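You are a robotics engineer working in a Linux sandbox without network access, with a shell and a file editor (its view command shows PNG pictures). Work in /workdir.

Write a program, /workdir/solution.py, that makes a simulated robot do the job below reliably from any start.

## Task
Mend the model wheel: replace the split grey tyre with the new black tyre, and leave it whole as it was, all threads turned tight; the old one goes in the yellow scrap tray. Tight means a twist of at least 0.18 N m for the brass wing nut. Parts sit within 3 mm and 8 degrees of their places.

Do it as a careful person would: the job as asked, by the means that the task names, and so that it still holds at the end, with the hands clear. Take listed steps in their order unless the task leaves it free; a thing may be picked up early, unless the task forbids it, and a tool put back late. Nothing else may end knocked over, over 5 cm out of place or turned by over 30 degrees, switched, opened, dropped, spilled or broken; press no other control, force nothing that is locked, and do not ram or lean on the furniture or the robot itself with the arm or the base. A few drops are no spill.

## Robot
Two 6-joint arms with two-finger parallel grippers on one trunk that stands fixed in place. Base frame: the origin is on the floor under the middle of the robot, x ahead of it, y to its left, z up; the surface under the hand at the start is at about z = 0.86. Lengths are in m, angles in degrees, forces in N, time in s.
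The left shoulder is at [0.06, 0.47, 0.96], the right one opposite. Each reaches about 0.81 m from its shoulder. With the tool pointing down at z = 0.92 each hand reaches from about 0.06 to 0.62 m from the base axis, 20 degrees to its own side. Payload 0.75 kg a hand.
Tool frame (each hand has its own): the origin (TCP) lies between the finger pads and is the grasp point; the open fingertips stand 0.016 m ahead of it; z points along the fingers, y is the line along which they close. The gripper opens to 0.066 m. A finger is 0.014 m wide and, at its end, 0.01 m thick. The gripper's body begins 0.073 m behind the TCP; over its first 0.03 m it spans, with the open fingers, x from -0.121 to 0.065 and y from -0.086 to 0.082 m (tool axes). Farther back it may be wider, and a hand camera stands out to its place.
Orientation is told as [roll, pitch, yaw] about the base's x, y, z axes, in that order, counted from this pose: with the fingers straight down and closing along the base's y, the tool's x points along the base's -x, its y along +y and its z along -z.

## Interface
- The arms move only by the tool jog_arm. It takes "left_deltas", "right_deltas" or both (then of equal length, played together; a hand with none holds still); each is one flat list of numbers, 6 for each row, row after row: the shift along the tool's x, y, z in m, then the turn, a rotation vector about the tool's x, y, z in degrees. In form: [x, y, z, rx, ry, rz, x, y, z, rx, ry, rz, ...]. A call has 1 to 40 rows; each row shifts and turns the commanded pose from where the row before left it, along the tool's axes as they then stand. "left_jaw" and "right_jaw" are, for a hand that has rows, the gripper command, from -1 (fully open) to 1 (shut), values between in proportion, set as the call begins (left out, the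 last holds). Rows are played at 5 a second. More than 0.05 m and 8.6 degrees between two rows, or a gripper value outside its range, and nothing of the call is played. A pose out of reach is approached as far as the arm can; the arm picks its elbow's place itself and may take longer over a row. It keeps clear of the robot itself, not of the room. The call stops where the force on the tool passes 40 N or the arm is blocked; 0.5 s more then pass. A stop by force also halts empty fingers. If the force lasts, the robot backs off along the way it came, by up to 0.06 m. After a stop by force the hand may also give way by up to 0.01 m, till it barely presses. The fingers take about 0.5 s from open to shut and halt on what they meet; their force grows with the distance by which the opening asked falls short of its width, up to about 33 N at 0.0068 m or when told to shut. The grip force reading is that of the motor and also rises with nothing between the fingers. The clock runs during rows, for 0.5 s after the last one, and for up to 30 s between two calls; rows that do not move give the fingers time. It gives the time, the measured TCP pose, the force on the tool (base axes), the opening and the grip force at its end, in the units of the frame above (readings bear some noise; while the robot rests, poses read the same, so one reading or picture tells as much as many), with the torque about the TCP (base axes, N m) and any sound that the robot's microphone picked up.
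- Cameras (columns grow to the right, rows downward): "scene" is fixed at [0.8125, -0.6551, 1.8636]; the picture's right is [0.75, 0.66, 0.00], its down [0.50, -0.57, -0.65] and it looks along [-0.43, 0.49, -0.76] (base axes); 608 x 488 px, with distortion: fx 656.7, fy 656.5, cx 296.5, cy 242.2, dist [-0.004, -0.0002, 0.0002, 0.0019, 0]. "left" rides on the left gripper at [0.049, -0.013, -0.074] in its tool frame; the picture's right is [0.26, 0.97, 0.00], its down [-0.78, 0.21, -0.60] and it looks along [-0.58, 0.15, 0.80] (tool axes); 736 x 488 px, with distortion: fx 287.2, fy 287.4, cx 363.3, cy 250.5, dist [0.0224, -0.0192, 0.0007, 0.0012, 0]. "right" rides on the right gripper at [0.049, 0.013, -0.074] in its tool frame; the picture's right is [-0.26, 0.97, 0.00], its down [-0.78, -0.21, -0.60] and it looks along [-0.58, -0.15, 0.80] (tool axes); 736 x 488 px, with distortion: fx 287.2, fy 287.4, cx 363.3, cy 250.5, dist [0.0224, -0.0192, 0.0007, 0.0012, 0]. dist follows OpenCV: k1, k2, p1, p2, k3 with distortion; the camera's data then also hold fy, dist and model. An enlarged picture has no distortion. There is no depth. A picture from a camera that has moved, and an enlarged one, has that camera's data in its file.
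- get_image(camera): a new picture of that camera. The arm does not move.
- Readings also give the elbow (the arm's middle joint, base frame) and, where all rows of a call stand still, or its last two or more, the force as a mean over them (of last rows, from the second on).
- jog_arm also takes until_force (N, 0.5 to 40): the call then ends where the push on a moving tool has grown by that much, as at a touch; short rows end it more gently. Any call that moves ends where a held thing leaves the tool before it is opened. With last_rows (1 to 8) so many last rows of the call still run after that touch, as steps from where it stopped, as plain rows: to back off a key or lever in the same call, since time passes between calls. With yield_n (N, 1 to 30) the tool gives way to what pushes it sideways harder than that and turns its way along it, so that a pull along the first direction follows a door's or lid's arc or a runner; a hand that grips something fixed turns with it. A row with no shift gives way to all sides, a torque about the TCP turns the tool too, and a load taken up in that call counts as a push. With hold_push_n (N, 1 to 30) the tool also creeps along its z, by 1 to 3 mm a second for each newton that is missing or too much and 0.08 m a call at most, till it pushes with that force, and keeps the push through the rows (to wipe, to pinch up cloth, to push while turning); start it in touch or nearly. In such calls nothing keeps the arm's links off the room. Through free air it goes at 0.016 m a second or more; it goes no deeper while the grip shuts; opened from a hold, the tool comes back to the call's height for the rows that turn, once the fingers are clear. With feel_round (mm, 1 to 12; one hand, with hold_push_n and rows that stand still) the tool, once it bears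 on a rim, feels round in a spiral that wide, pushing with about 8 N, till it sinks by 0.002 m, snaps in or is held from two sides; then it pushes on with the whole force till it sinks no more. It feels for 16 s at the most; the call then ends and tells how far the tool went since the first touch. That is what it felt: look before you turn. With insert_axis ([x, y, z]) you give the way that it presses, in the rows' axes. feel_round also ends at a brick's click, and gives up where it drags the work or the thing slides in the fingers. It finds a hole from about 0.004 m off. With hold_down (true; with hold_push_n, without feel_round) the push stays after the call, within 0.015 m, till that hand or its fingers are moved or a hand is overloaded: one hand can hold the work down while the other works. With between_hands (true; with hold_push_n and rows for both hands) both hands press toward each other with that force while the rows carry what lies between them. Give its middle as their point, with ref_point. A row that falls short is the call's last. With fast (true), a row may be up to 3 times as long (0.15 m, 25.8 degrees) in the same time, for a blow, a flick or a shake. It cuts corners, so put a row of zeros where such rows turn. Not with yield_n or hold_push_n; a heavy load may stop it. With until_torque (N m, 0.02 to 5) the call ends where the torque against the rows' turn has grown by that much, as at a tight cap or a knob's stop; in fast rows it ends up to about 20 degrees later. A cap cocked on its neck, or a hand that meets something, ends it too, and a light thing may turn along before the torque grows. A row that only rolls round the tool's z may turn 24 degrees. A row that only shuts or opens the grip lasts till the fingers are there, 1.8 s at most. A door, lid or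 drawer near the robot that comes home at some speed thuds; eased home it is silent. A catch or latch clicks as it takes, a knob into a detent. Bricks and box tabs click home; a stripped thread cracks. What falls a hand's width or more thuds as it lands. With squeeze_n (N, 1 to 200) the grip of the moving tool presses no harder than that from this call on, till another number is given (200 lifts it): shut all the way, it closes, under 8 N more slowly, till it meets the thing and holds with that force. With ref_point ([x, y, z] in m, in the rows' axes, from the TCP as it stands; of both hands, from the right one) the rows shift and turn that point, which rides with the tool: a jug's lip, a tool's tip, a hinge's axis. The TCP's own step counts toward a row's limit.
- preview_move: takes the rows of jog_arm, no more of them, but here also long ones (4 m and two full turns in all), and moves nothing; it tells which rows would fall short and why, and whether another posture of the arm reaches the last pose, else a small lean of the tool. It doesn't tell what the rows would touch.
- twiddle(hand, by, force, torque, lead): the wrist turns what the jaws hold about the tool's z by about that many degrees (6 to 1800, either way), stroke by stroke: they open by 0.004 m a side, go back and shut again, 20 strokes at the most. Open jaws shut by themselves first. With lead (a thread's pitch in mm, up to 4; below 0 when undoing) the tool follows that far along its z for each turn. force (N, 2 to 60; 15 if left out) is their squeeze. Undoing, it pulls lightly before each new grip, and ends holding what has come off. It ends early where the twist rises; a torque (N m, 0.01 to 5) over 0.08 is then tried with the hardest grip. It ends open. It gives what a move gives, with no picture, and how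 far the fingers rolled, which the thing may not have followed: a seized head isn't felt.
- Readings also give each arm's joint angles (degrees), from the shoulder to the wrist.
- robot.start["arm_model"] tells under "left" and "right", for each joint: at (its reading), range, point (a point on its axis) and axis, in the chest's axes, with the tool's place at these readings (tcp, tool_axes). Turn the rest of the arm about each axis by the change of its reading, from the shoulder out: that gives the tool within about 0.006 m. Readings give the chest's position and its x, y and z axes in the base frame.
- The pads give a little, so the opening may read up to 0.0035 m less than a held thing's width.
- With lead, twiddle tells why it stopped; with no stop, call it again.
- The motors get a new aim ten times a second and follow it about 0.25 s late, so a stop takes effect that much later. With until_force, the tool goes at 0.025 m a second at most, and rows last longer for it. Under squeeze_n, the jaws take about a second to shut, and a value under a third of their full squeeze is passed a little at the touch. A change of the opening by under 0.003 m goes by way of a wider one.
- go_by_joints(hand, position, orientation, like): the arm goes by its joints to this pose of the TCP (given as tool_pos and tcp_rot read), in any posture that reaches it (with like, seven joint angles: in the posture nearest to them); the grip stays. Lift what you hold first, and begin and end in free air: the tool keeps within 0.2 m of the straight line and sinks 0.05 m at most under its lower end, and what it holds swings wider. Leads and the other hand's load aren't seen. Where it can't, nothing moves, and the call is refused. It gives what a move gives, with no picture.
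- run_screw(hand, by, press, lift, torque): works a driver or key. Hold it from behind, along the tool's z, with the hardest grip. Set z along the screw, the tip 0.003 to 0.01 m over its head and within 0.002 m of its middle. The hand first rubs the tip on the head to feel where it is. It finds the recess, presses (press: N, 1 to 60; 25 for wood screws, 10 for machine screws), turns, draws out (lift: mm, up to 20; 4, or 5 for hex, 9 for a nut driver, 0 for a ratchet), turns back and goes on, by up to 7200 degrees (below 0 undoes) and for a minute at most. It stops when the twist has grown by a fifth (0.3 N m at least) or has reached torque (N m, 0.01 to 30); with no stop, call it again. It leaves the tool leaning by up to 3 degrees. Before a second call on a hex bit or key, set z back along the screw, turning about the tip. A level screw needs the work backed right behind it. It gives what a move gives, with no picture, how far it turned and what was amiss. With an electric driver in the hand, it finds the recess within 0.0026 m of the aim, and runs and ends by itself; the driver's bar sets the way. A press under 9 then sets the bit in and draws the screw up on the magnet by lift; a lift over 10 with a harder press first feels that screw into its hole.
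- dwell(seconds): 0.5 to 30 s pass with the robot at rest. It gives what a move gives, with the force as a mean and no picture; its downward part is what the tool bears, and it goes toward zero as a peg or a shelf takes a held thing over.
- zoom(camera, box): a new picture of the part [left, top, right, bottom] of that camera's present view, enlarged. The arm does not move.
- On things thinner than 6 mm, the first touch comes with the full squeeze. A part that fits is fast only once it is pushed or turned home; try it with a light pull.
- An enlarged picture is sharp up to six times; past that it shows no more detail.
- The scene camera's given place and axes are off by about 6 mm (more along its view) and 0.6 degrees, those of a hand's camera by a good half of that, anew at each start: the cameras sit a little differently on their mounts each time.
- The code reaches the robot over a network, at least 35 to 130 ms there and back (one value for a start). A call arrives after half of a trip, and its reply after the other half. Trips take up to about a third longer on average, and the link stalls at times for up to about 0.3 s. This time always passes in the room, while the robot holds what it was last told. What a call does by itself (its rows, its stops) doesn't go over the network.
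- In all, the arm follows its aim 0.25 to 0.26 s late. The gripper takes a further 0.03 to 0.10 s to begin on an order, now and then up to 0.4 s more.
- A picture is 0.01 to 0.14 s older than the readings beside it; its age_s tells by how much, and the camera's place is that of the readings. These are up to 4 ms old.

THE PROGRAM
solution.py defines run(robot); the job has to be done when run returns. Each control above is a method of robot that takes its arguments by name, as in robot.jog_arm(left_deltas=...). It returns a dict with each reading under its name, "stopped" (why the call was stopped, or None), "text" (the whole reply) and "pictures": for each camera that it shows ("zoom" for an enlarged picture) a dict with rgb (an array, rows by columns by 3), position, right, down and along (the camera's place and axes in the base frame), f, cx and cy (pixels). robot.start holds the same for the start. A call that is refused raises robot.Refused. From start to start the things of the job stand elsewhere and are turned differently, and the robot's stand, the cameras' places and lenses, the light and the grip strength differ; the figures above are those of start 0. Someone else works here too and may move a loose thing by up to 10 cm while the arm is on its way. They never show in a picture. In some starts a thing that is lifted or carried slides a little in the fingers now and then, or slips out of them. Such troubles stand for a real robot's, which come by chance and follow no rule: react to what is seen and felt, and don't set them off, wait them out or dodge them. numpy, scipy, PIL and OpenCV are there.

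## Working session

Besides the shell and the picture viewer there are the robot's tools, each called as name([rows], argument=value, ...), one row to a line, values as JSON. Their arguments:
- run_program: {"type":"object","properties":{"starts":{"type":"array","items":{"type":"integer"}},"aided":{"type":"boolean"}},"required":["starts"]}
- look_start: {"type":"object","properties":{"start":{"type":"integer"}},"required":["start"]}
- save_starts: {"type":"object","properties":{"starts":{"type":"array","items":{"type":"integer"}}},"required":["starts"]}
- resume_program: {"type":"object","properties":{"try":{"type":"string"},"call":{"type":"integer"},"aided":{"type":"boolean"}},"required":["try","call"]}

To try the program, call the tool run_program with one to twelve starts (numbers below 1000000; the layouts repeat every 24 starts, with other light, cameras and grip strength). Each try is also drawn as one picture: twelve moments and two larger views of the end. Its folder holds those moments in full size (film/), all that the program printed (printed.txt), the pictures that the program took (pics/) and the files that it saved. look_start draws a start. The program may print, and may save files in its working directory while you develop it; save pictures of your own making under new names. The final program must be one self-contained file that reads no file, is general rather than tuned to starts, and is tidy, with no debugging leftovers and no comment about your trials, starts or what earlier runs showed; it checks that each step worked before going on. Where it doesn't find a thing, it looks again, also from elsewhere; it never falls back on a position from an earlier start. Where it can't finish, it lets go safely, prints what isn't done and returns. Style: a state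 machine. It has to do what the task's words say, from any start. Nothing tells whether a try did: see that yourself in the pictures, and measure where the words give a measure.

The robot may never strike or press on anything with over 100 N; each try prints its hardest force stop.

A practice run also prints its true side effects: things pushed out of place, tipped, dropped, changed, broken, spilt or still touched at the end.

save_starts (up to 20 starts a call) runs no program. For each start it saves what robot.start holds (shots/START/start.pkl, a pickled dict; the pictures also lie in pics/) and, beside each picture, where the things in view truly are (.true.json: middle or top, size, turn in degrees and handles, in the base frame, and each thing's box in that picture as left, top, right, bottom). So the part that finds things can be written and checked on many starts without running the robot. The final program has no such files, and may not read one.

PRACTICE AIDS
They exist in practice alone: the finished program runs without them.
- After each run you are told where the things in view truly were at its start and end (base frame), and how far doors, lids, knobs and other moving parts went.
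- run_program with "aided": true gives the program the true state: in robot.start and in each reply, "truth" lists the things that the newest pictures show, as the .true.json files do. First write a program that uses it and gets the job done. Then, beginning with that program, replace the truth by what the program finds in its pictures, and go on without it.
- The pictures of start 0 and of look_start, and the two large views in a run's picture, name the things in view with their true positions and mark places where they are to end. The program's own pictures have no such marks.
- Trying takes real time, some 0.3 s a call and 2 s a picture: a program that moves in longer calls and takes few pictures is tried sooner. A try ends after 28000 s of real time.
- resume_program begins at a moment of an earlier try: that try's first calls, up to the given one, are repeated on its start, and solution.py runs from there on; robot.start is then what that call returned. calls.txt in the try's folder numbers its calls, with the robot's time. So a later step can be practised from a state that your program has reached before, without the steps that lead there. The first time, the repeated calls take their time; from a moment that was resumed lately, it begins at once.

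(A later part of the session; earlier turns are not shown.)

```bash
cd /workdir && cat src/b_vision.py && cat src/z_debug.py
```

```text
class Pose:
    """Where a part is: the middle of its foot, and its axes."""

    def __init__(self, place, axes=np.eye(3)):
        self.place, self.axes = np.asarray(place, float), axes

    def __mul__(self, other):
        return Pose(self.carry(other.place), self.axes @ other.axes)

    def inverse(self):
        return Pose(-self.axes.T @ self.place, self.axes.T)

    def carry(self, points):
        return self.place + np.asarray(points) @ self.axes.T

    @property
    def tilt(self):
        return angle_between(self.axes[:, 2], UP)

    @property
    def yaw(self):
        return bearing(self.axes[:, 0])


class View:
    """An undistorted picture with the pose of its camera; white is how that camera shows the table."""

    def __init__(self, picture, white, arm=None):
        self.rgb, self.arm = picture['rgb'], arm
        self.f, self.middle = picture['f'], np.array([picture['cx'], picture['cy']])
        self.size = np.array(self.rgb.shape[1::-1])
        self.place = np.array(picture['position'])
        self.axes = np.c_[picture['right'], picture['down'], picture['along']]
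        if arm:
            self.reading = arm.now()
            self.correct()
        self.white = white * np.clip(white_of(self.rgb)[1] / white[1], 0.8, 1.1)
        self.colour = (cv2.GaussianBlur(self.rgb.astype(np.float32), (0, 0), 0.7) + 2) / self.white.astype(np.float32)
        self.tone = cv2.GaussianBlur(np.log(self.colour + 0.1), (0, 0), 0.8)

    def correct(self, error=None):
        error = self.arm.error if error is None else error
        self.tool = Pose(*self.arm.pose(self.reading, error))
        self.place = self.tool.carry(self.arm.lens_place + error[9:12])
        self.axes = self.tool.axes @ turn(error[12:15]) @ self.arm.lens_axes

    def project(self, points):
        seen = (np.asarray(points) - self.place) @ self.axes
        return self.middle + self.f * seen[..., :2] / np.maximum(seen[..., 2:], 1e-3)

    def on_level(self, pixels, z):
        pixels = np.asarray(pixels, float)
        rays = np.concatenate([(pixels - self.middle) / self.f, np.ones(pixels.shape[:-1] + (1,))], axis=-1) @ self.axes.T
        return self.place + rays * (z - self.place[2]) / rays[..., 2:]

    def scale(self, point):
        """Pixels to a metre at this point."""
        return self.f / max((point - self.place) @ self.axes[:, 2], 0.02)

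    def shows(self, pixels):
        return np.all((pixels > 2) & (pixels < self.size - 3), axis=-1)

    @cached_property
    def masks(self):
        r, g, b = self.colour.transpose(2, 0, 1)
        light, dim = np.maximum(np.maximum(r, g), b), np.minimum(np.minimum(r, g), b)
        plain = light < 1.6 * dim
        return {'red': (r > 1.55 * b) & (r > 1.7 * g),
                'yellow': (b < 0.66 * g) & (r < 1.7 * g),
                'blue': (b > 1.55 * r) & (g > 1.15 * r),
                'black': plain & (g < 0.39),
                'grey': plain & (g > 0.39) & (g < 0.85) & (b > 1.06 * r),
                'silver': plain & (light > 0.3),
                'table': (light > 0.55) & (light < 1.2 * dim)}

    @cached_property
    def slopes(self):
        return [cv2.Sobel(self.tone, cv2.CV_32F, *way, scale=1 / 8) for way in ((1, 0), (0, 1))]

    @cached_property
    def edge_maps(self):
        """At half size, for eight directions: how clearly the colour steps across that direction."""
        small = cv2.resize(self.tone, None, fx=0.5, fy=0.5, interpolation=cv2.INTER_AREA)
        dx, dy = (cv2.Sobel(small, cv2.CV_32F, *way, scale=1 / 8) for way in ((1, 0), (0, 1)))
        steps = [np.linalg.norm(dx * np.cos(angle) + dy * np.sin(angle), axis=2) for angle in np.arange(8) * np.pi / 8]
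        clear = [np.maximum(steps[k] - 1.5 * steps[k - 4], 0).astype(np.float32) for k in range(8)]
        return [cv2.GaussianBlur(c / (c + 0.04), (0, 0), 0.8) for c in clear]


class Shape:
    """A part made of tubes round its z axis and of convex slabs, with the edges that show on it; given in mm."""

    def __init__(self, colour, tubes, circles, slabs=(), faces=(), symmetry=0):
        self.colour, self.symmetry = colour, symmetry
        self.tubes = np.array(tubes) / 1000
        self.slabs = [ConvexHull(np.vstack(slab) / 1000).equations for slab in slabs]
        curves = [self.circle(*circle) for circle in circles]
        for slab in slabs:
            curves += [self.line(side[k - 1], side[k]) for side in slab for k in range(len(side))]
            curves += [self.line(*pair) for pair in zip(*slab)]
        self.points, self.tangents = (np.vstack(column) for column in zip(*curves))
        self.skin = np.vstack([self.circle(*face)[0] for face in faces])
        self.middle = UP * self.points[:, 2].max() / 2
        self.radius = np.linalg.norm(self.points - self.middle, axis=1).max()

    @staticmethod
    def circle(radius, z, x=0, y=0):
        ways = np.array([along(angle) for angle in np.linspace(0, 360, int(12 + 2 * radius), endpoint=False)])
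        return (ways * radius + [x, y, z]) / 1000, np.cross(UP, ways)

    @staticmethod
    def line(start, end):
        way = np.subtract(end, start)
        count = int(np.ceil(np.sqrt(np.linalg.norm(way))) + 1)
        return (start + np.outer((np.arange(count) + 0.5) / count, way)) / 1000, np.tile(way / np.linalg.norm(way), (count, 1))

    def hides(self, points, eye):
        ways = (eye - points) / np.linalg.norm(eye - points, axis=1)[:, None]
        probes = points[:, None] + ways[:, None] * (0.0006 * np.arange(1, 28) ** 1.4)[:, None]
        r, z, margin = np.hypot(probes[..., 0], probes[..., 1]), probes[..., 2], 0.0002
        inside = np.zeros(r.shape, bool)
        for bore, outer, low, high in self.tubes:
            inside |= (r > bore + margin) & (r < outer - margin) & (z > low + margin) & (z < high - margin)
        for planes in self.slabs:
            inside |= (probes @ planes[:, :3].T + planes[:, 3]).max(axis=-1) < -margin
        return inside.any(axis=1)

    def outline(self, view, pose):
        """The edge points in sight, their pixels, and the directions across the edges there."""
        pixels = view.project(pose.carry(self.points))
        ways = view.project(pose.carry(self.points + 1e-4 * self.tangents)) - pixels
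        normals = ways[:, ::-1] * [1, -1] / (np.linalg.norm(ways, axis=1)[:, None] + 1e-9)
        seen = view.shows(pixels) & ~self.hides(self.points, pose.inverse().carry(view.place))
        return self.points[seen], pixels[seen], normals[seen]

    def skin_pixels(self, view, pose):
        pixels = view.project(pose.carry(self.skin))
        return pixels[view.shows(pixels) & ~self.hides(self.skin, pose.inverse().carry(view.place))]


def wing(side):
    profile = [(6.5, 2.6), (14.2, 6.3), (17, 12.2), (16.2, 16.8), (10.5, 16.8), (6.5, 10)]
    return [[(side * x, y, z) for x, z in profile] for y in (-1.5, 1.5)]


def tyre(colour):
    circles = [(15.4, 23), (15.4, 1), (16.3, 23.8), (16.3, 0.2), (28.9, 22.6), (28.9, 1.4)]
    return Shape(colour, [(15.4, 27, 1, 23), (16.3, 26, 0, 24)], circles, faces=[(22, 24), (22, 0)])


NUT = Shape('yellow', [(3.5, 7, 0, 10)], [(6.9, 0.2), (6.9, 10), (3.7, 0.2), (3.7, 10)], [wing(1), wing(-1)],
            [(5.3, 0), (5.3, 10), (7, 7), (1, 17, 13.5), (1, 17, -13.5)], symmetry=180)
RING = Shape('red', [(3.7, 21, 0, 8)], [(20.9, 0.2), (20.9, 7.7), (3.8, 0.2), (3.8, 7.8)], faces=[(13, 0), (13, 8)])
OLD_TYRE, NEW_TYRE = tyre('grey'), tyre('black')
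RIM = Shape('silver', [(-1, 21, 0, 4), (-1, 15, 4, 26.5), (-1, 13.5, 26, 28), (-1, 3, 27, 42)],
            [(21, 0), (21, 4), (15, 4), (15, 26.5), (13.5, 28), (3, 28), (2.25, 43)], faces=[(18, 4), (9, 28)])
WHEEL = Shape('red', [(-1, 29, 34, 58), (-1, 21, 57, 66), (3.5, 7, 65, 76)],
              [(20.9, 58.2), (20.9, 65.7), (6.9, 76), (3.7, 76)] + [(3.5, 7, x, y) for x in (-27, 27) for y in (-27, 27)],
              faces=[(13, 66)], symmetry=90)


def sample(image, pixels):
    pixels = pixels.astype(np.float32)
    return cv2.remap(image, pixels[..., 0], pixels[..., 1], cv2.INTER_LINEAR, borderMode=cv2.BORDER_REPLICATE)


def edges_near(view, shape, pose, reach):
    """For each edge point in sight: the clearest edge of the picture within reach across it."""
    points, pixels, normals = shape.outline(view, pose)
    if not len(points):
        return points, pixels, normals, np.zeros(0)
    width = max(2.0, reach * view.scale(pose.place))
    offsets = np.arange(-int(width) - 2, int(width) + 3)
    dx, dy = (sample(slope, pixels[:, None] + offsets[:, None] * normals[:, None]) for slope in view.slopes)
    nx, ny = normals.T[..., None, None]
    step = np.linalg.norm(dx * nx + dy * ny, axis=2)
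    clear = np.maximum(step - 1.5 * np.linalg.norm(dy * nx - dx * ny, axis=2), 0)[:, 1:-1]
    peak = (step[:, 1:-1] >= step[:, :-2]) & (step[:, 1:-1] > step[:, 2:])
    worth = peak * clear / (clear + 0.025) * np.exp(-(offsets[1:-1] / width) ** 2)
    rows, best = np.arange(len(points)), worth.argmax(axis=1)
    before, top, after = (step[rows, best + k] for k in range(3))
    found = offsets[best + 1] + np.clip((after - before) / (2 * (2 * top - before - after) + 1e-9), -0.5, 0.5)
    return points, pixels + found[:, None] * normals, normals, worth[rows, best]


def likeness(views, shape, pose):
    """From 0 to 1: how well the pictures bear out the edges and the colour of a part at this pose."""
    marks = []
    for view in views:
        worth, skin = edges_near(view, shape, pose, 0.0004)[3], shape.skin_pixels(view, pose).astype(int)
        painted = view.masks[shape.colour][skin[:, 1], skin[:, 0]].sum() / max(len(skin), 5)
        marks.append(worth.sum() / max(len(worth), 30) * min(1.0, 0.2 + painted))
    return float(np.mean(marks))


def slide(view, shape, pose, reach):
    """The best shift of the part's outline over the picture: its mark and its pixels."""
    _, pixels, normals = shape.outline(view, pose)
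    skin = shape.skin_pixels(view, pose)
    if len(pixels) < 20 or not len(skin):
        return 0.0, np.zeros(2)
    span = int(min(reach * view.scale(pose.place) / 2, 120)) + 1
    painted = cv2.resize(view.masks[shape.colour].astype(np.float32), None, fx=0.5, fy=0.5, interpolation=cv2.INTER_AREA)
    maps = [np.pad(m, span) for m in view.edge_maps + [painted]]

    def mean_over(spots, layers):
        return sum(maps[k][v:v + 2 * span + 1, u:u + 2 * span + 1] for (u, v), k in zip((spots / 2).astype(int), layers)) / len(spots)

    directions = np.round(np.arctan2(normals[:, 1], normals[:, 0]) * 8 / np.pi).astype(int) % 8
    marks = mean_over(pixels, directions) * np.minimum(1.0, 0.2 + mean_over(skin, [8] * len(skin)))
    v, u = np.unravel_index(marks.argmax(), marks.shape)
    return float(marks[v, u]), 2.0 * np.array([u - span, v - span])


def solve(misses, start, rounds=4):
    """Gauss-Newton with a unit prior; misses gives pixel misses and their weights, and far ones count less."""
    x = start.copy()
    for _ in range(rounds):
        miss, weight = misses(x)
        jacobian = np.array([misses(x + 1e-3 * step)[0] - miss for step in np.eye(len(x))]).T / 1e-3
        weight = weight / (1 + (miss / max(1.0, 2 * np.sqrt(np.average(np.minimum(miss ** 2, 100), weights=weight + 1e-9)) / 2)) ** 2)
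        x -= np.linalg.solve(jacobian.T @ (jacobian * weight[:, None]) + np.eye(len(x)), jacobian.T @ (miss * weight) + x)
    return x


def refine(views, shape, pose, slack, frame=np.eye(3), reaches=(0.002, 0.0012, 0.0007, 0.0005)):
    """Fit the pose to the edges; slack is the doubt along (mm) and about (degrees) the frame's axes."""
    doubt, middle = np.r_[np.array(slack[:3]) / 1000, np.radians(slack[3:])], pose.carry(shape.middle)

    def moved(x):
        axes = turn(frame @ (x * doubt)[3:]) @ pose.axes
        return Pose(middle + frame @ (x * doubt)[:3] - axes @ shape.middle, axes)

    def misses(x):
        now = moved(x)
        miss = [((view.project(now.carry(hit[0])) - hit[1]) * hit[2]).sum(axis=1) for view, hit in zip(views, hits)]
        return np.concatenate(miss), 0.5 * np.concatenate([hit[3] for hit in hits])

    x = np.zeros(6)
    for reach in reaches:
        hits = [edges_near(view, shape, moved(x), reach) for view in views]
        if sum(len(hit[0]) for hit in hits):
            x = solve(misses, x, 2)
    return moved(x)


def match(views, shape, guesses, reach, slack, frame=np.eye(3), keep=3):
    """The pose that fits best, found from these guesses within reach of them, and its likeness."""
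    view, ranked = views[0], []
    for guess in guesses:
        mark, shift = slide(view, shape, guess, reach)
        middle = guess.carry(shape.middle)
        ranked.append((mark, Pose(guess.place + view.on_level(view.project(middle) + shift, middle[2]) - middle, guess.axes)))
    starts = [pose for _, pose in sorted(ranked, key=lambda entry: -entry[0])[:keep]]
    best = max((refine(views, shape, pose, slack, frame) for pose in starts), key=lambda pose: likeness(views, shape, pose))
    best = refine(views, shape, best, slack, frame, (0.001, 0.0007, 0.0005))
    record(views, shape, best)  #D
    return best, likeness(views, shape, best)


def tip_corners(view):
    return view.tool.carry([[0.0083, side * view.reading.gap / 2, 0.016] for side in (-1, 1)])


def find_tips(views):
    """The pixels of the fingertips' corners, from pictures of one box with different backgrounds."""
    view = views[0]
    light = np.max([v.colour.max(axis=2) for v in views], axis=0)
    dark = cv2.morphologyEx((light < 0.62).astype(np.uint8), cv2.MORPH_OPEN, np.ones((2, 2), np.uint8))
    labels = cv2.connectedComponents(dark, connectivity=4)[1]
    found = []
    for side, corner in zip((-1, 1), tip_corners(view)):
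        shifts = np.array([[0, 0, 0], [1, 0, 0], [0, -side, 0], [-2, 2 * side, -14]]) / 1000
        pixel, ahead, inward, body = view.project(corner + shifts @ view.tool.axes.T)
        way = sum((end - pixel) / np.linalg.norm(end - pixel) for end in (ahead, inward))
        u, v = np.clip(body, 0, view.size - 1).astype(int)
        spots = np.argwhere((labels == labels[v, u]) & (dark > 0))[:, ::-1]
        spots = spots[np.linalg.norm(spots - pixel, axis=1) < 0.016 * view.scale(corner)]
        if not len(spots):
            return None
        found.append(spots[np.argsort(spots @ way)[-3:]].mean(axis=0))
    return np.array(found)


def adjust(arm, views, hits, pose, tips=None):
    """Find the arm's errors from the edges, in several pictures, of a part at this pose."""
    doubt = np.r_[np.radians([1.0, 1.0, 1.0, 3, 3, 2.5]), 0.012, 0.012, 0.003, [0.004] * 3, np.radians([0.4] * 3)]

    def misses(x):
        miss, weight = [], []
        for view, (points, pixels, normals, worth) in zip(views, hits):
            view.correct(x * doubt)
            miss.append(((view.project(pose.carry(points)) - pixels) * normals).sum(axis=1))
            weight.append(0.5 * worth)
        if tips is not None:
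            miss.append((views[0].project(tip_corners(views[0])) - tips).ravel() / 5)
            weight.append(np.full(4, 100.0))
        return np.concatenate(miss), np.concatenate(weight)

    arm.error = solve(misses, arm.error / doubt, 5) * doubt
    for view in views:
        view.correct()


class Chart:
    """The table round a place, seen from straight above."""
    CELL = 0.002

    def __init__(self, centre, reach):
        self.corner = np.asarray(centre[:2]) - reach
        steps = np.arange(int(2 * reach / self.CELL)) * self.CELL
        self.places = self.corner + np.stack(np.meshgrid(steps, steps, indexing='ij'), axis=-1)

    def painted(self, view, colour, z):
        pixels = view.project(np.dstack([self.places, np.full(self.places.shape[:2], z)]))
        return sample(view.masks[colour].astype(np.float32), pixels) * view.shows(pixels)

    def disc(self, radius):
        count = int(radius / self.CELL)
        inside = np.hypot(*np.mgrid[-count:count + 1, -count:count + 1]) <= radius / self.CELL
        return inside.astype(np.float32)

    def patches(self, view, colour, z, radius, count=4):
        """The likeliest places of a patch of this colour and size, with their marks."""
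        painted = self.painted(view, colour, z)
        inner, outer = self.disc(radius), self.disc(1.3 * radius + 0.01)
        within, about = (cv2.filter2D(painted, -1, disc, borderType=cv2.BORDER_CONSTANT) for disc in (inner, outer))
        marks = within / inner.sum() - 1.5 * (about - within) / (outer.sum() - inner.sum())
        found = []
        for _ in range(count):
            cell = np.unravel_index(marks.argmax(), marks.shape)
            found.append((at(self.places[cell], z), float(marks[cell])))
            marks[np.linalg.norm(self.places - self.places[cell], axis=-1) < radius + 0.01] = -1
        return found

    def square(self, views, colour, z, side):
        """The pose of a square patch of this colour on the table, and how much of it shows."""
        signs = np.clip(sum(self.painted(view, colour, z) - self.painted(view, 'table', z) for view in views), -1, 1)
        count = int(0.72 * side / self.CELL)
        grid, found = np.mgrid[-count:count + 1, -count:count + 1].transpose(1, 2, 0) * self.CELL, []
        for yaw in range(0, 90, 5):
            inside = (np.abs(grid @ spin(yaw)[:2, :2]).max(axis=-1) < side / 2).astype(np.float32)
            marks = cv2.filter2D(signs, -1, inside / inside.sum(), borderType=cv2.BORDER_CONSTANT)
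            found.append((Pose(at(self.places[marks > marks.max() - 0.02].mean(axis=0), TABLE), spin(yaw)), marks.max()))
        return max(found, key=lambda entry: entry[1])

    def survey(self, views, ignore=None):
        """Note how much bare table lies round each cell; ignore is the middle and radius of a part."""
        bare = np.max([self.painted(view, 'table', TABLE) for view in views], axis=0) > 0.5
        if ignore:
            bare |= np.linalg.norm(self.places - ignore[0][:2], axis=-1) < ignore[1]
        bare = cv2.morphologyEx(bare.astype(np.uint8), cv2.MORPH_CLOSE, np.ones((3, 3), np.uint8))
        self.room = cv2.distanceTransform(np.pad(bare, 1), cv2.DIST_L2, 5)[1:-1, 1:-1] * self.CELL
        return self

    def room_at(self, places):
        cells = np.clip((np.asarray(places)[..., :2] - self.corner) / self.CELL, 0, len(self.room) - 1).astype(int)
        return self.room[cells[..., 0], cells[..., 1]]


import pickle, sys, time, traceback
np.set_printoptions(precision=1, suppress=True, linewidth=220)
DBG = {'job': None, 'off': np.zeros(3), 'n': 0, 'calls': 0, 'log': open('log.txt', 'w'), 'truth': {}, 't0': time.time()}
_call = Link.call
def _counted(self, control, **a):
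    r = _call(self, control, **a); DBG['calls'] += 1
    for t in r.get('truth') or []:
        if 'centre' in t: DBG['truth'][t['name']] = (t, DBG['calls'])
    return r
Link.call = _counted
def fmt(v):
    if isinstance(v, (float, np.floating)): return f'{v:.4f}'.rstrip('0') if abs(v) < 2 else f'{v:.1f}'
    if isinstance(v, np.ndarray) and np.abs(v).max() < 0.5: return np.array2string(v, precision=3)
    return str(v)
def note(*a):
    print(f"#{DBG['calls']}", *map(fmt, a), file=DBG['log'], flush=True)
def rel(p):
    j = DBG['job']
    return (p - (j.axle * [1, 1, 0] if j and j.axle is not None else 0)) * 1000
def trace(arm, rows, reply):
    n = arm.now()
    if not hasattr(arm, 'aim'): arm.aim = Reading(arm.link.robot.start, arm.side)
    for r in np.reshape(rows, (-1, 6)):
        arm.aim.place = arm.aim.place + arm.aim.axes @ r[:3]; arm.aim.axes = arm.aim.axes @ turn(np.radians(r[3:]))
    extra = [k for k in reply if 'reach' in k or 'sound' in k or 'heard' in k or 'micro' in k]
    if reply['stopped'] or any('reach' in k for k in extra): arm.aim = arm.now()
    p, R = arm.pose(); j = DBG['job']; az = arm.azimuth(p); M = spin(az).T
    who = [f.name for f in traceback.extract_stack()[-7:-2] if f.name not in ('jog', 'run', '<module>')][-3:]
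    held = f" foot={rel(j.carried(arm).place)} lean={np.degrees((M @ R @ j.held.axes)[:2, 2])}" if j and j.held else f" p={rel(p)} lean={np.degrees(-(M @ R)[:2, 2])}"
    note(' ', '/'.join(who), f"{arm.side[0]}{held} roll={wrap(yaw_of(R) - az):.0f} aim={M @ (arm.aim.place - n.place) * 1000} gap={n.gap * 1000:.1f} F={M @ n.force} Tz={n.torque[2]}", reply['stopped'] or '', [(k, reply[k]) for k in extra] or '')
NAMES = {id(NUT): 'brass wing nut', id(RING): 'red bead ring', id(OLD_TYRE): 'split grey tyre', id(NEW_TYRE): 'new black tyre', id(RIM): 'rim', id(WHEEL): 'wheel'}
def true_of(name):
    for k, (t, n) in DBG['truth'].items():
        if k.endswith(name) and n >= DBG['calls'] - 1: return t
def record(views, shape, pose):
    v = views[0]; DBG['n'] += 1; name = NAMES.get(id(shape), '?'); m = likeness(views, shape, pose); t = true_of(name)
    tr = f"| true {rel(np.array(t['centre']) + DBG['off']) - [0, 0, shape.middle[2] * 1000]} tilt {t['tilt']} yaw {t['yaw']}" if t else ''
    who = traceback.extract_stack()[-3].name
    note(f"SEE{DBG['n']}", who, name, rel(pose.carry(shape.middle) - shape.middle), f'tilt {pose.tilt:.1f} yaw {pose.yaw:.0f} m={m:.2f}', tr)
    im = np.ascontiguousarray((255 * (v.rgb / 255.) ** 0.8).astype(np.uint8)); P, U, N = shape.outline(v, pose)
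    for u, q in zip(U, edges_near(v, shape, pose, 0.0004)[3]): cv2.circle(im, tuple(u.round().astype(int)), 2, (0, 255, 0) if q > 0.3 else (255, 0, 255), -1)
    cv2.putText(im, f"{DBG['n']} #{DBG['calls']} {who} {name} {m:.2f}", (5, 28), 0, 0.9, (0, 255, 255), 2)
    cv2.imwrite(f"see{DBG['n']:03d}.jpg", im[:, :, ::-1])
    pickle.dump(dict(call=DBG['calls'], name=name, who=who, f=v.f, middle=v.middle, place=v.place, axes=v.axes, tool=(v.tool.place, v.tool.axes) if v.arm else None, pose=(pose.place, pose.axes), true=t, off=DBG['off'], white=v.white, m=m), open(f"see{DBG['n']:03d}.pkl", 'wb'))
def align(job):
    t = DBG['truth'].get('red bead ring')
    if t: DBG['off'] = (job.axle - t[0]['centre']) * [1, 1, 0]
    note('axle', job.axle * 1000, 'off', DBG['off'] * 1000)
def save(name, *things):
    class P(pickle.Pickler):
        def persistent_id(self, o):
            if isinstance(o, Link): return 'link'
            if isinstance(o, (type, Shape)):
                return next((k for k, v in globals().items() if v is o and k[0].isupper()), None)
        def reducer_override(self, o):
            if type(o).__name__ == 'View': return type(None), ()
            if globals().get(type(o).__name__) is type(o): return object.__new__, (type(o),), o.__dict__
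            return NotImplemented
    P(open(name, 'wb')).dump(things)
def restore(link, path):
    class U(pickle.Unpickler):
        def persistent_load(self, n): return link if n == 'link' else globals()[n]
    return U(open(path, 'rb')).load()
def enter(job, state):
    DBG['job'] = job
    line = f"== {state.__name__} call {DBG['calls']} t={job.link.reply['clock']:.0f} real={time.time() - DBG['t0']:.0f}"
    note(line); print(line)
    save(f"state{DBG['calls']}.pkl", job, state.__name__, DBG['off'])
```

```bash
cd /workdir && sed -n 1,420p src/c_job.py
```

```text
class Part:
    """A loose thing. The fingers open to `opening` for it and close on `width`, at `handle` over its foot.

    Its foot meets the axle at the height `entry` and is home at `seat`; `lies` are the other ways in which it can rest.
    """

    def __init__(self, name, shape, width, opening, handle, entry, seat, lies):
        self.name, self.shape, self.width, self.opening = name, shape, width, opening
        self.handle, self.entry, self.seat = handle, entry, seat
        self.lies = [turn([np.radians(tilt), 0, 0]) @ spin(roll) for tilt, roll in lies]
        self.height = 2 * shape.middle[2]
        self.radius = np.hypot(*shape.points[:, :2].T).max()
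        self.pose = None

    def lowest(self, pose):
        return pose.carry(self.shape.points)[:, 2].min()

    def rests(self, place, levels, awkward=False):
        """The poses in which it may lie at a place."""
        ways = [spin(yaw) for yaw in range(0, self.shape.symmetry or 1, 10)]
        ways += [spin(yaw) @ lie for lie in self.lies * awkward for yaw in range(0, 360, 15)]
        return [Pose(at(place - axes @ self.shape.middle, level - self.lowest(Pose(np.zeros(3), axes))), axes)
                for axes in ways for level in levels]

    def near(self, pose):
        """The poses to try round one in which it should be."""
        yaws = range(-30, 31, 10) if self.shape.symmetry else [0]
        return [Pose(pose.place + rise * UP, spin(yaw) @ pose.axes) for yaw in yaws for rise in (0, -0.003, 0.003)]

    def grip(self):
        """Width, opening and handle as it lies now: a wing nut that has fallen over is taken by the tips of its wings."""
        if self.shape is NUT and self.pose.tilt > 45:
            return 0.033, 0.052, 0.013
        return self.width, self.opening, self.handle

    def yaws(self):
        """The yaws of the hand that close the fingers squarely on it."""
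        if self.shape is NUT:
            return self.pose.yaw + np.array([0, 180]) + 90 * (self.pose.tilt > 45)
        if self.pose.tilt > 8:
            return bearing(self.pose.axes[:, 2]) + np.array([0, 180])
        return np.arange(0, 360, 15)

    def grasp_place(self, axes):
        place = self.pose.carry(self.grip()[2] * UP) - 0.010 * axes[:, 2]
        return place + UP * max(0.0, self.lowest(self.pose) + 0.0015 - fingers(place, axes, 0.0)[:, 2].min())


def fingers(place, axes, gap):
    """Points on the outside of the fingers, from their tips up."""
    return place + np.array([[x * (0.007 + 0.15 * back), y * (gap / 2 + out * (0.010 + 0.46 * back)), 0.016 - back]
                             for back in (0, 0.02, 0.04, 0.06, 0.08) for x in (-1, 1) for y in (-1, 1) for out in (0, 1)]) @ axes.T


class Job:
    TRAVEL = 0.985
    CLEAR = 0.948
    TIGHT = 0.33

    def __init__(self, robot):
        self.link = Link(robot)
        self.arms = [Arm(self.link, side, robot.start) for side in ('left', 'right')]
        first = robot.start['pictures']['scene']['rgb']
        self.scene_size, self.scene_white = np.array(first.shape[1::-1]), white_of(first)
        propped = [(12, 0), (24, 0), (40, 0)]
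        self.nut = Part('wing nut', NUT, 0.014, 0.040, 0.009, 0.933, 0.926, [(180, 0), (90, 19), (90, -19)])
        self.ring = Part('bead ring', RING, 0.042, 0.051, 0.0075, 0.933, 0.918, propped)
        self.old_tyre = Part('grey tyre', OLD_TYRE, 0.058, 0.066, 0.012, 0.918, 0.894, propped + [(90, 0)])
        self.new_tyre = Part('black tyre', NEW_TYRE, 0.058, 0.066, 0.012, 0.918, 0.894, propped + [(90, 0)])
        self.rim = Part('rim', RIM, 0.030, 0.050, 0.021, 0.897, 0.890, propped)
        self.main = self.busy = self.axle = self.tray = self.overview = None
        self.part = self.held = self.width = None
        self.calibrated, self.refitted, self.tight = [], False, False

    # Seeing

    def scene(self, point=None, radius=None):
        """A picture from the fixed camera: all of its view, or the ball round a point."""
        size = self.scene_size
        half, middle = size / 2, size / 2
        if point is not None:
            half = half * np.clip(2 * radius * self.overview.scale(point) / size[1], 1 / 6, 1)
            middle = np.clip(self.overview.project(point), half, size - half)
        box = [int(round(v)) for v in np.r_[middle - half, middle + half]]
        view = View(self.link.call('zoom', camera='scene', box=box)['pictures']['zoom'], self.scene_white)
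        if point is None:
            self.overview = view
        return view

    def close_up(self, arm, part, pose, margin):
        """A picture of a part's place, from this hand or, with none, from the fixed camera."""
        middle, radius = pose.carry(part.shape.middle), part.shape.radius + margin
        return arm.look(arm.box_round(ball(middle, radius))) if arm else self.scene(middle, radius)

    def spot(self, arm, part, reach=0.012):
        """Look closely at a part that should be lying about where it was last known to be."""
        self.part = part
        view = self.close_up(arm, part, part.pose, reach)
        part.pose, mark = match([view], part.shape, part.near(part.pose), reach, [3, 3, 3, 3, 3, 8])
        if mark < 0.33:
            raise Mishap(f'the {part.name} is not as it should be')

    def leads(self, part):
        """Where a lost part may be: the camera that shows it, the place and the levels. Goes on to other viewpoints."""
        arm, chart = self.main, Chart(self.axle, 0.34)
        for roll in (None, 0, 120, -120):
            if roll is not None:
                yaw = arm.azimuth(self.axle) + roll
                self.travel(arm, at(self.axle - 0.04 * along(yaw), 1.02), pointing_down(yaw))
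                yield arm, self.axle, np.arange(min(part.seat, 0.918), part.entry + 0.003, 0.004)
            for eye in (None, self.busy):
                view = eye.look() if eye else self.scene()
                for place, mark in chart.patches(view, part.shape.colour, TABLE + part.height / 2, 0.85 * part.radius, 3):
                    if mark > 0.12:
                        yield eye, place, [TABLE, TABLE + 0.005]
        self.park(arm)
        for place, _ in chart.patches(self.scene(), part.shape.colour, TABLE + part.height / 2, 0.85 * part.radius, 3):
            yield None, place, [TABLE, TABLE + 0.005]

    def locate(self, part):
        """The pose of a part; it is looked for if it isn't known."""
        self.part, best = part, 0.3
        if part.pose is None:
            for eye, place, levels in self.leads(part):
                view = self.close_up(eye, part, Pose(at(place, np.mean(levels))), 0.03)
                pose, mark = match([view], part.shape, part.rests(place, levels, True), 0.025, [3, 3, 3, 4, 4, 8], keep=8)
                if mark > best:
                    part.pose, best = pose, mark
                if mark > 0.38:
                    break
        if part.pose is None:
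            raise Mishap(f'the {part.name} is not to be found')
        return part.pose

    def see_tray(self, views):
        self.tray, mark = Chart(self.axle, 0.34).square(views, 'yellow', TABLE + 0.018, 0.12)
        note('tray', rel(self.tray.place), self.tray.yaw, mark, true_of('tray') and rel(true_of('tray')['centre'] + DBG['off']))  #D
        if mark < 0.25:
            self.tray = None
            raise Mishap('the scrap tray is not to be seen')

    def on_axle(self, part):
        pose = self.locate(part)
        return apart(pose.place, self.axle) < 0.04 and part.lowest(pose) > 0.88

    def seated(self, part):
        pose = self.locate(part)
        return apart(pose.place, self.axle) < 0.004 and abs(pose.place[2] - part.seat) < 0.003 and pose.tilt < 5

    def check_grip(self, arm):
        if not -0.006 < arm.now().gap - self.width < 0.002:
            raise Mishap(f'the {self.part.name} is not well in the hand')

    def in_hand(self, arm):
        """See how the part sits in the fingers; the angle between its axis and theirs."""
        self.check_grip(arm)
        view = self.close_up(arm, self.part, Pose(*arm.pose()) * self.held, 0.008)
        guesses = [view.tool * Pose([0, 0, dz], turn([0, np.radians(pitch), 0])) * self.held
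                   for dz in (0, -0.003, 0.003, 0.006) for pitch in (0, -8, 8, -16, 16)]
        pose, mark = match([view], self.part.shape, guesses, 0.008, [3, 1, 3, 3, 6, 10], view.tool.axes)
        if mark < 0.25:
            raise Mishap(f'the {self.part.name} is not seen in the hand')
        self.held = view.tool.inverse() * pose
        note('held', self.part.name, self.held.place * 1000, np.degrees(self.held.axes[:2, 2]), self.held.yaw)  #D
        return angle_between(self.held.axes[:, 2], -UP)

    def ground(self, part=None):
        """A chart of the bare table, as it would be without this part."""
        ignore = part and (part.pose.carry(part.shape.middle), part.radius + 0.008)
        return Chart(self.axle, 0.34).survey([self.scene(), self.busy.look()], ignore)

    # Moving

    @staticmethod
    def rise(arm, height):
        for _ in range(4):
            place, axes = arm.pose()
            if place[2] > height - 0.006:
                break
            arm.move(*arm.reachable(at(place, height + 0.004), axes), step=0.02)

    def park(self, arm):
        self.rise(arm, 1.04)
        arm.move(np.array([0.30, 0.42 * arm.outward, 1.10]), pointing_down(0))

    def travel(self, arm, place, axes=None):
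        """Go to a pose by way of a height that clears the wheel, with the other arm out of the way."""
        if self.busy not in (None, arm):
            self.park(self.busy)
        self.busy = arm
        axes = pointing_down(arm.azimuth(place)) if axes is None else axes
        here, here_axes = arm.pose()
        if apart(here, place) > 0.02 or angle_between(axes[:, 1], here_axes[:, 1]) > 20:
            self.rise(arm, self.TRAVEL)
            arm.move(*arm.reachable(at(place, max(place[2], self.TRAVEL + 0.004)), axes), step=0.025)
        arm.move(*arm.reachable(place, axes), step=0.02)

    def calibrate(self, arm, shape, pose, coarse=None):
        """Learn how far the hand and its camera are from where they are read, by rolling the hand over a part."""
        coarse, coarse_pose = coarse or (shape, pose)
        top = pose.carry(2 * shape.middle)
        hover, views, hits, box = top + 0.045 * UP, [], [], None
        arm.error = np.zeros(15)
        self.travel(arm, hover + 0.035 * UP)
        for roll in (0, 90, -90, -165):
            for _ in range(2):
                arm.move(*arm.reachable(hover, pointing_down(arm.azimuth(hover) + roll)))
            if box is None:
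                tips = Pose(*arm.pose()).carry([[0.01, side * 0.04, 0.016] for side in (-1, 1)])
                box = arm.box_round(np.vstack([ball(top - 0.02 * UP, 0.055), tips]))
            view = arm.look(box)
            guesses = [Pose(coarse_pose.place + rise * UP, coarse_pose.axes) for rise in np.arange(-3, 4) * 0.004]
            seen, mark = match([view], coarse, guesses, 0.035, [4, 4, 8, 5, 5, 0.1])
            if mark > 0.25:
                views.append(view)
                hits.append(edges_near(view, coarse, seen, 0.0005))
                adjust(arm, views, hits, coarse_pose)
        tips = find_tips(views) if len(views) > 2 else None
        if tips is not None:
            adjust(arm, views, hits, coarse_pose, tips)
            for reach in (0.002, 0.001, 0.0005):
                adjust(arm, views, [edges_near(view, shape, pose, reach) for view in views], pose, tips)
            note('cal', np.degrees(arm.error[:6]), arm.error[6:12] * 1000, np.degrees(arm.error[12:]), likeness(views, shape, pose))  #D
            [record([view], shape, pose) for view in views]  #D
        if tips is None or likeness(views, shape, pose) < 0.3:
            arm.error = np.zeros(15)
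            raise Mishap('the hand cannot be set true')
        self.calibrated.append(arm)

    # Handling

    def awkwardness(self, arm, place, axes, gap, chart):
        """What speaks against this pose of the hand, in degrees of lean: crowded fingers and a strained wrist."""
        points = fingers(place, axes, gap)
        wheel = np.linalg.norm(points[:, :2] - self.axle[:2], axis=1) - 0.030 + 10 * np.maximum(points[:, 2] - 0.935, 0)
        things = chart.room_at(points) + 10 * np.maximum(points[:, 2] - 0.885, 0)
        crowding = 0.0 if place[2] > 0.91 else 4000 * max(0, 0.008 - wheel.min()) + 2000 * max(0, 0.012 - things.min())
        roll = abs(wrap(yaw_of(axes) - arm.azimuth(place)))
        inward = angle_between(axes[:, 2], along(arm.azimuth(place))) - 90
        return crowding + roll / 20 + 100 * (roll > 160) + 3 * max(0, inward - 10)

    def best_grasp(self, part, takers):
        """The arm and the axes of its hand that take this part best, if possible one of the takers."""
        chart, options = self.ground(part), []
        for arm in [self.main] if self.on_axle(part) else self.arms:
            for yaw in part.yaws():
                for lean in range(-28, 41, 4):
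                    axes = pointing_down(yaw, lean)
                    place = part.grasp_place(axes)
                    if arm.slack(*arm.above(place, axes, 0.03)) > -0.003:
                        cost = angle_between(part.pose.axes[:, 2], -axes[:, 2]) + 0.2 * abs(lean) + 30 * (arm not in takers)
                        options.append((cost + self.awkwardness(arm, place, axes, part.grip()[1], chart), arm, axes))
        if not options:
            raise Mishap(f'the {part.name} is out of reach')
        cost, arm, axes = min(options, key=lambda option: option[0])
        note('grasp', part.name, arm.side, 'roll', wrap(yaw_of(axes) - arm.azimuth(part.pose.place)), 'lean', angle_between(axes[:, 2], -UP), 'cost', cost)  #D
        return arm, axes

    def take(self, arm, part, axes):
        """Go over a part, look at it, close the fingers on it and lift it clear."""
        width, opening, _ = part.grip()
        if arm not in self.calibrated:
            self.calibrate(arm, part.shape, part.pose)
        arm.open_to(0.066, 1)
        place = part.grasp_place(axes)
        height = part.pose.carry(part.shape.points)[:, 2].max() + 0.030 - place[2]
        self.travel(arm, *arm.above(place, axes, height))
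        planned = part.pose
        self.spot(arm, part, 0.02)
        if part.shape is NUT:
            axes = spin(wrap(part.pose.yaw - planned.yaw, 180)) @ axes
        place = part.grasp_place(axes)
        arm.open_to(opening, 1)
        arm.approach(place, axes, height)
        if arm.creep(place, slack=0.002) > 0.004:
            raise Mishap(f'the fingers do not get down to the {part.name}')
        arm.centre(place, 0.0008)
        self.shut(arm, part, width)
        self.lift(arm)

    def shut(self, arm, part, width):
        arm.open_to(0, 5)
        self.part, self.width = part, width
        self.check_grip(arm)
        self.held = Pose(*arm.pose()).inverse() * part.pose

    def carried(self, arm):
        return Pose(*arm.pose()) * self.held

    def lift(self, arm):
        foot = self.carried(arm).place
        if apart(foot, self.axle) < 0.015:
            arm.creep(at(foot, max(self.part.entry + 0.003, foot[2] + 0.002)), self.held.place, ease=0)
        self.rise(arm, arm.pose()[0][2] + 0.02)
        self.check_grip(arm)

    def standing(self, place, yaw):
        """The tool's pose that stands the held part at a place, as upright as the hand can lean."""
        axes = pointing_down(yaw)
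        righted = rotvec_of(righting(axes @ self.held.axes[:, 2]))
        limit = np.radians(40 if righted @ axes[:, 1] < 0 else 28)
        axes = turn(righted * min(1.0, limit / (np.linalg.norm(righted) + 1e-9))) @ axes
        return place - axes @ self.held.place, axes

    def setting_down(self, arm, place, yaw):
        """A pose in reach at which the held part, or else a fingertip, meets the level of this place."""
        tool_place, axes = arm.reachable(*self.standing(place, yaw))
        pose = Pose(tool_place, axes) * self.held
        low = min(self.part.lowest(pose), fingers(tool_place, axes, self.width)[:, 2].min())
        return tool_place + place - at(pose.carry(self.part.shape.middle), low), axes

    def let_go(self, arm):
        part = self.part
        part.pose, self.held = self.carried(arm), None
        arm.open_to(max(part.opening, self.width + 0.008), 4)
        self.rise(arm, arm.pose()[0][2] + part.height + 0.016)

    def put_down(self, arm, place, chart=None, look=True):
        """Set the held part down at a place and see how it came to rest."""
        part = self.part

        def cost(yaw):
            tool_place, axes = self.setting_down(arm, place, yaw)
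            crowding = self.awkwardness(arm, tool_place, axes, part.opening, chart) if chart else abs(yaw - arm.azimuth(place))
            return crowding + (Pose(tool_place, axes) * self.held).tilt

        yaw = min(arm.azimuth(place) + np.arange(-150, 151, 30), key=cost)
        self.travel(arm, *arm.above(*self.setting_down(arm, place, yaw), 0.035))
        if look:
            self.in_hand(arm)
        tool_place, axes = self.setting_down(arm, place, yaw)
        arm.approach(tool_place, axes, 0.018)
        arm.creep(tool_place - 0.002 * UP, slack=0.004)
        self.let_go(arm)
        level = part.pose.tilt < 30
        part.pose = Pose(at(part.pose.place, place[2]), righting(part.pose.axes[:, 2]) @ part.pose.axes) if level else None
        if level:
            self.spot(arm, part)

    def free_spot(self, part, arms):
        """A place on the bare table near the wheel that these arms reach, and the chart that shows it."""
        chart = self.ground()
        places = np.dstack([chart.places, np.full(chart.room.shape, TABLE + 0.05)])
        spare = np.min([arm.slack(places, FINGERS_DOWN) + 0.03 * (arm is not self.main) for arm in arms], axis=0)
        away = np.linalg.norm(chart.places - self.axle[:2], axis=-1)
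        worth = (4 * np.minimum(chart.room - part.radius, 0.035) + np.minimum(spare, 0.05) + 2 * np.minimum(spare, 0)
                 - 0.5 * away - 4 * np.maximum(0.095 - away, 0) - (chart.room < part.radius + 0.005))
        cell = np.unravel_index(worth.argmax(), worth.shape)
        note('spot', places[cell] - self.axle, chart.room[cell], spare[cell])  #D
        return at(chart.places[cell], TABLE), chart

    def set_aside(self, arm, takers):
        """Put the held part on the table, where the first of the takers can get it."""
        self.rise(arm, self.TRAVEL)
        self.put_down(arm, *self.free_spot(self.part, [arm, takers[0]]))

    def fetch(self, part, takers, skew):
        """Get a part into the hand of one of the takers, askew by so many degrees at most; it may be set down on the way."""
        for _ in range(6):
            self.locate(part)
            arm, axes = self.best_grasp(part, takers)
            self.take(arm, part, axes)
            if arm in takers and self.in_hand(arm) <= skew:
                return arm
            self.set_aside(arm, takers)
        raise Failed(f'the {part.name} cannot be taken squarely')

    def put_on(self, arm, part, skew, roll=0):
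        """Lower the held part onto the axle till its foot is down at its seat; a nut only as far as the thread."""
        yaw, home = arm.azimuth(self.axle) + roll, part.entry - 0.001 if part is self.nut else part.seat
        middle = (part.entry + home) / 2
        self.travel(arm, *arm.above(*self.standing(at(self.axle, middle), yaw), self.CLEAR + 0.008 - middle))
        for shift in 0.0012 * np.array([[0, 0, 0], [1, 0, 0], [-1, 0, 0], [0, 1, 0], [0, -1, 0]]):
            if self.in_hand(arm) > skew + 3:
                break
            arm.approach(*self.standing(at(self.axle + shift, middle), yaw), self.CLEAR - middle)
            goal = at(self.axle + shift, home - 0.002)
            short = arm.creep(goal, self.held.place, step=0.002, ease=0.004 * (part is not self.nut))
            note('came to', self.carried(arm).place[2])  #D
            self.check_grip(arm)
            if short < 0.005:
                return
            self.lift(arm)
        raise Mishap(f'the {part.name} does not go onto the axle')

    def fit(self, part, skew):
        """One try at seating a part on the axle, with a look at how it sits."""
        arm = self.fetch(part, [self.main], skew)
        self.put_on(arm, part, skew)
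        self.let_go(arm)
        self.spot(arm, part)

    # The wing nut

    def see_nut(self):
        """Look at the nut on the stud, between the open fingers; the height of its foot."""
        nut = self.part = self.nut
        view = self.close_up(self.main, nut, nut.pose, 0.008)
        guesses = nut.rests(self.axle, nut.pose.place[2] + np.array([-0.0015, 0.0015]))
        pose, mark = match([view], NUT, guesses, 0.005, [1, 1, 3, 2, 2, 10])
        if mark < 0.3 or apart(pose.place, self.axle) > 0.004:
            raise Mishap('the wing nut is not on the stud')
        nut.pose = Pose(at(self.axle, pose.place[2]), spin(pose.yaw))
        return pose.place[2]

    def on_stud(self):
        return self.on_axle(self.nut) and apart(self.nut.pose.place, self.axle) < 0.004 and self.nut.pose.tilt < 15

    def grip_nut(self, sense):
        """Grip the nut on the stud with the hand rolled back for a stroke; sense 1 undoes it."""
        arm, nut = self.main, self.nut
        azimuth = arm.azimuth(self.axle)
        place = at(self.axle, max(0.9465, nut.pose.place[2] + 0.018))
        axes = pointing_down(azimuth + sense * (wrap(sense * (nut.pose.yaw - azimuth) + 70, 180) - 70))
        if apart(arm.pose()[0], place) > 0.005 or arm.pose()[0][2] > place[2] + 0.012:
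            self.travel(arm, *arm.above(place, axes, 0.03))
            arm.open_to(nut.opening, 1)
            arm.approach(place, axes, 0.02)
```

```bash
cd /workdir && sed -n 421,1000p src/c_job.py; cat lg.sh; cat ed.py
```

```text
        else:
            arm.roll_to(wrap(yaw_of(axes) - azimuth))
        if arm.pose()[0][2] < 0.9442:
            arm.creep(at(place, 0.9455))
        elif arm.pose()[0][2] > place[2] + 0.002:
            arm.creep(place + 0.001 * UP, step=0.002)
        arm.centre(place, 0.0008)
        self.shut(arm, nut, nut.width)

    def release_nut(self):
        arm = self.main
        self.nut.pose, self.held = Pose(self.nut.pose.place, spin(self.carried(arm).yaw)), None
        arm.open_to(self.nut.opening)
        return self.see_nut()

    # States

    def find_wheel(self):
        for arm in self.arms:
            self.park(arm)
        self.axle, best = None, 0.25
        for place, _ in Chart([0.45, 0.0], 0.4).patches(self.scene(), 'red', 0.924, 0.021, 3):
            guesses = [Pose(at(place, TABLE), spin(yaw)) for yaw in range(0, 90, 5)]
            wheel, mark = match([self.scene(place - 0.03 * UP, 0.065)], WHEEL, guesses, 0.012, [3, 3, 3, 1, 1, 5])
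            if mark > best:
                break
        else:
            raise Mishap('the wheel is not to be found')
        self.axle = at(wheel.carry([0, 0, 0.06]), TABLE)
        self.main = self.busy = min(self.arms, key=lambda arm: apart(self.axle, arm.shoulder))
        align(self)  #D
        self.see_tray([self.overview])
        self.calibrate(self.main, WHEEL, Pose(self.axle, spin(wheel.yaw)), (RING, Pose(at(self.axle, self.ring.seat))))
        for part in (self.nut, self.ring, self.old_tyre, self.rim):
            part.pose = Pose(at(self.axle, part.seat))
        self.see_nut()
        return self.undo_nut

    def undo_nut(self):
        """Half turns, till the nut has climbed the thread and climbs no more; the wheel has to stay down as it is lifted."""
        arm, nut = self.main, self.nut
        if not self.on_stud():
            return self.remove_nut
        heights = [nut.pose.place[2]]
        while len(heights) < 6 or heights[-1] < nut.seat + 0.004 or sum(heights[-2:]) - sum(heights[-6:-4]) > 0.0024:
            if len(heights) > 30:
                raise Failed('the wing nut does not come loose')
            self.grip_nut(1)
            arm.roll_to(110)
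            heights.append(self.release_nut())
        note('heights', np.array(heights) * 1000)  #D
        self.grip_nut(1)
        arm.roll_to(110)
        foot = self.carried(arm).place
        arm.creep(foot + 0.003 * UP, self.held.place, ease=0)
        view = self.close_up(arm, self.ring, self.ring.pose, 0.008)
        ring, mark = match([view], RING, self.ring.near(self.ring.pose), 0.004, [2, 2, 3, 2, 2, 1])
        if mark > 0.25 and ring.place[2] > self.ring.seat + 0.002:
            arm.creep(foot - 0.001 * UP, self.held.place)
            self.release_nut()
            return self.undo_nut
        self.lift(arm)
        self.set_aside(arm, [arm])
        return self.remove_nut

    def remove_nut(self):
        if not self.on_axle(self.nut):
            return self.start_nut if self.refitted else self.remove_ring
        self.set_aside(self.fetch(self.nut, [self.main], 180), [self.main])
        return self.remove_nut

    def remove_ring(self):
        if not self.on_axle(self.ring):
            return self.scrap_tyre
        self.set_aside(self.fetch(self.ring, [self.main], 180), [self.main])
        return self.remove_ring

    def scrapped(self):
        """Whether the grey tyre lies on the floor of the tray."""
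        if self.tray is None:
            self.park(self.busy)
            self.see_tray([self.scene()])
        tyre = self.locate(self.old_tyre)
        offset = self.tray.inverse().carry(tyre.carry(OLD_TYRE.middle))
        return np.abs(offset[:2]).max() < 0.036 and offset[2] < 0.022 and tyre.tilt < 12

    def scrap_tyre(self):
        if self.scrapped():
            return self.inspect if self.tight else self.fit_tyre
        swings = {arm: arm.swing_for(self.tray.place + 0.05 * UP, FINGERS_DOWN) for arm in self.arms}
        takers = [arm for arm in self.arms if swings[arm] <= max(22, min(swings.values()))]
        arm = self.fetch(self.old_tyre, takers, 45)
        for _ in range(3):
            place = self.tray.place
            self.travel(arm, at(place - 0.03 * along(arm.azimuth(place)), self.TRAVEL + 0.02))
            self.see_tray([self.scene(), arm.look()])
            if apart(place, self.tray.place) < 0.015:
                break
        if arm.swing_for(self.tray.place + 0.05 * UP, FINGERS_DOWN) > 36:
            raise Mishap('the scrap tray is beyond this arm')
        self.put_down(arm, self.tray.place + 0.004 * UP)
        return self.scrap_tyre

    def rim_seated(self):
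        if self.rim.pose is not None:
            self.travel(self.main, at(self.axle, self.TRAVEL))
            self.spot(self.main, self.rim)
        return self.seated(self.rim)

    def fit_tyre(self):
        tyre = self.new_tyre
        if self.seated(tyre):
            return self.fit_ring
        if self.on_axle(tyre):
            self.set_aside(self.fetch(tyre, [self.main], 180), [self.main])
        elif self.rim_seated():
            self.fit(tyre, 26)
        else:
            self.fit(self.rim, 15)
        return self.fit_tyre

    def fit_ring(self):
        if self.seated(self.ring):
            return self.start_nut
        self.fit(self.ring, 14)
        return self.fit_ring

    def start_nut(self):
        """Set the nut on the stud and give it most of a turn."""
        self.refitted = True
        if self.on_stud():
            return self.drive_nut
        arm = self.fetch(self.nut, [self.main], 6)
        self.put_on(arm, self.nut, 6, 140)
        self.nut.pose = self.carried(arm)
        arm.roll_to(-140, 14)
        arm.nudge(0.008 * UP)
        self.release_nut()
        return self.drive_nut

    def drive_nut(self):
        """Half turns, till the nut meets the ring."""
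        arm, nut = self.main, self.nut
        if not self.on_stud():
            return self.start_nut
        heights = [nut.pose.place[2]]
        while len(heights) < 7 or heights[-1] < heights[-7] - 0.001:
            self.grip_nut(-1)
            met = arm.roll_to(-110, 10, until_torque=0.12)['stopped']
            heights.append(self.release_nut())
            if met and heights[-1] < nut.seat + 0.002:
                note('heights', np.array(heights) * 1000)  #D
                return self.tighten_nut
        note('heights', np.array(heights) * 1000)  #D
        return self.undo_nut

    def tighten_nut(self):
        arm, twists = self.main, [0.0]
        self.locate(self.nut)
        self.grip_nut(-1)
        while np.mean(twists[-2:]) < self.TIGHT and arm.roll_angle() > -150 and len(twists) < 80:
            arm.jog([0, 0, 0, 0, 0, 1.5] * 2 + STILL * 3)
            twists.append(arm.now().torque[2])
        note('twists', *twists)  #D
        self.release_nut()
        self.tight = np.mean(twists[-2:]) >= self.TIGHT
        return self.inspect if self.tight else self.drive_nut

    def inspect(self):
        self.travel(self.main, at(self.axle, self.TRAVEL))
        for part in (self.nut, self.ring):
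            self.locate(part)
            self.spot(self.main, part)
            if not self.seated(part):
                raise Failed(f'the {part.name} is not in its place')
        self.old_tyre.pose = self.tray = None
        return None if self.scrapped() else self.scrap_tyre

    def aloft(self, arm):
        """Whether a part is in the hand and would fall if it were let go."""
        if self.held is None or arm.now().gap < 0.002:
            return False
        pose = self.carried(arm)
        return self.part.lowest(pose) > (self.part.entry + 0.001 if apart(pose.place, self.axle) < 0.006 else TABLE + 0.012)

    def recover(self):
        """After a mishap: set down what is still in the hand, get clear, and forget where the part was."""
        arm, part = self.busy, self.part
        if arm is None:
            return
        try:
            if self.aloft(arm):
                self.width = arm.now().gap
                self.rise(arm, self.TRAVEL)
                self.put_down(arm, *self.free_spot(part, [arm, self.main]), look=False)
        finally:
            self.held = None
            if part:
                part.pose = None
            arm.open_to(max(0.04, arm.now().gap + 0.01))
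            self.rise(arm, self.TRAVEL)
            arm.open_to(0.066, 1)


def run(robot):
    job = Job(robot)
    state, upset, mishaps = job.find_wheel, False, 0
    for _ in range(40):
        try:
            if upset:
                upset = False
                job.recover()
            enter(job, state)  #D
            state = state()
        except (Mishap, robot.Refused) as mishap:
            print('Mishap:', mishap)
            note('MISHAP', mishap)  #D
            upset, mishaps = True, mishaps + 1
        except Failed as failure:
            print('Not done:', failure)
            break
        if state is None or mishaps > 5:
            break
    job.park(job.busy)
#!/bin/bash
# summary of a run's log without the jog lines
grep -v "  [a-z_<>]*/" runs/$1/log.txt | cut -c1-${2:-170}
class Ed:
    def __init__(s,f): s.f='/workdir/src/'+f+'.py'; s.s=open(s.f).read()
    def rep(s,a,b,n=1):
        assert a in s.s,a
        s.s=s.s.replace(a,b) if n==0 else s.s.replace(a,b,n); return s
    def between(s,a,b,new):
        i=s.s.index(a); j=s.s.index(b,i+1) if b else len(s.s); s.s=s.s[:i]+new+s.s[j:]; return s
    def save(s): open(s.f,'w').write(s.s)
```

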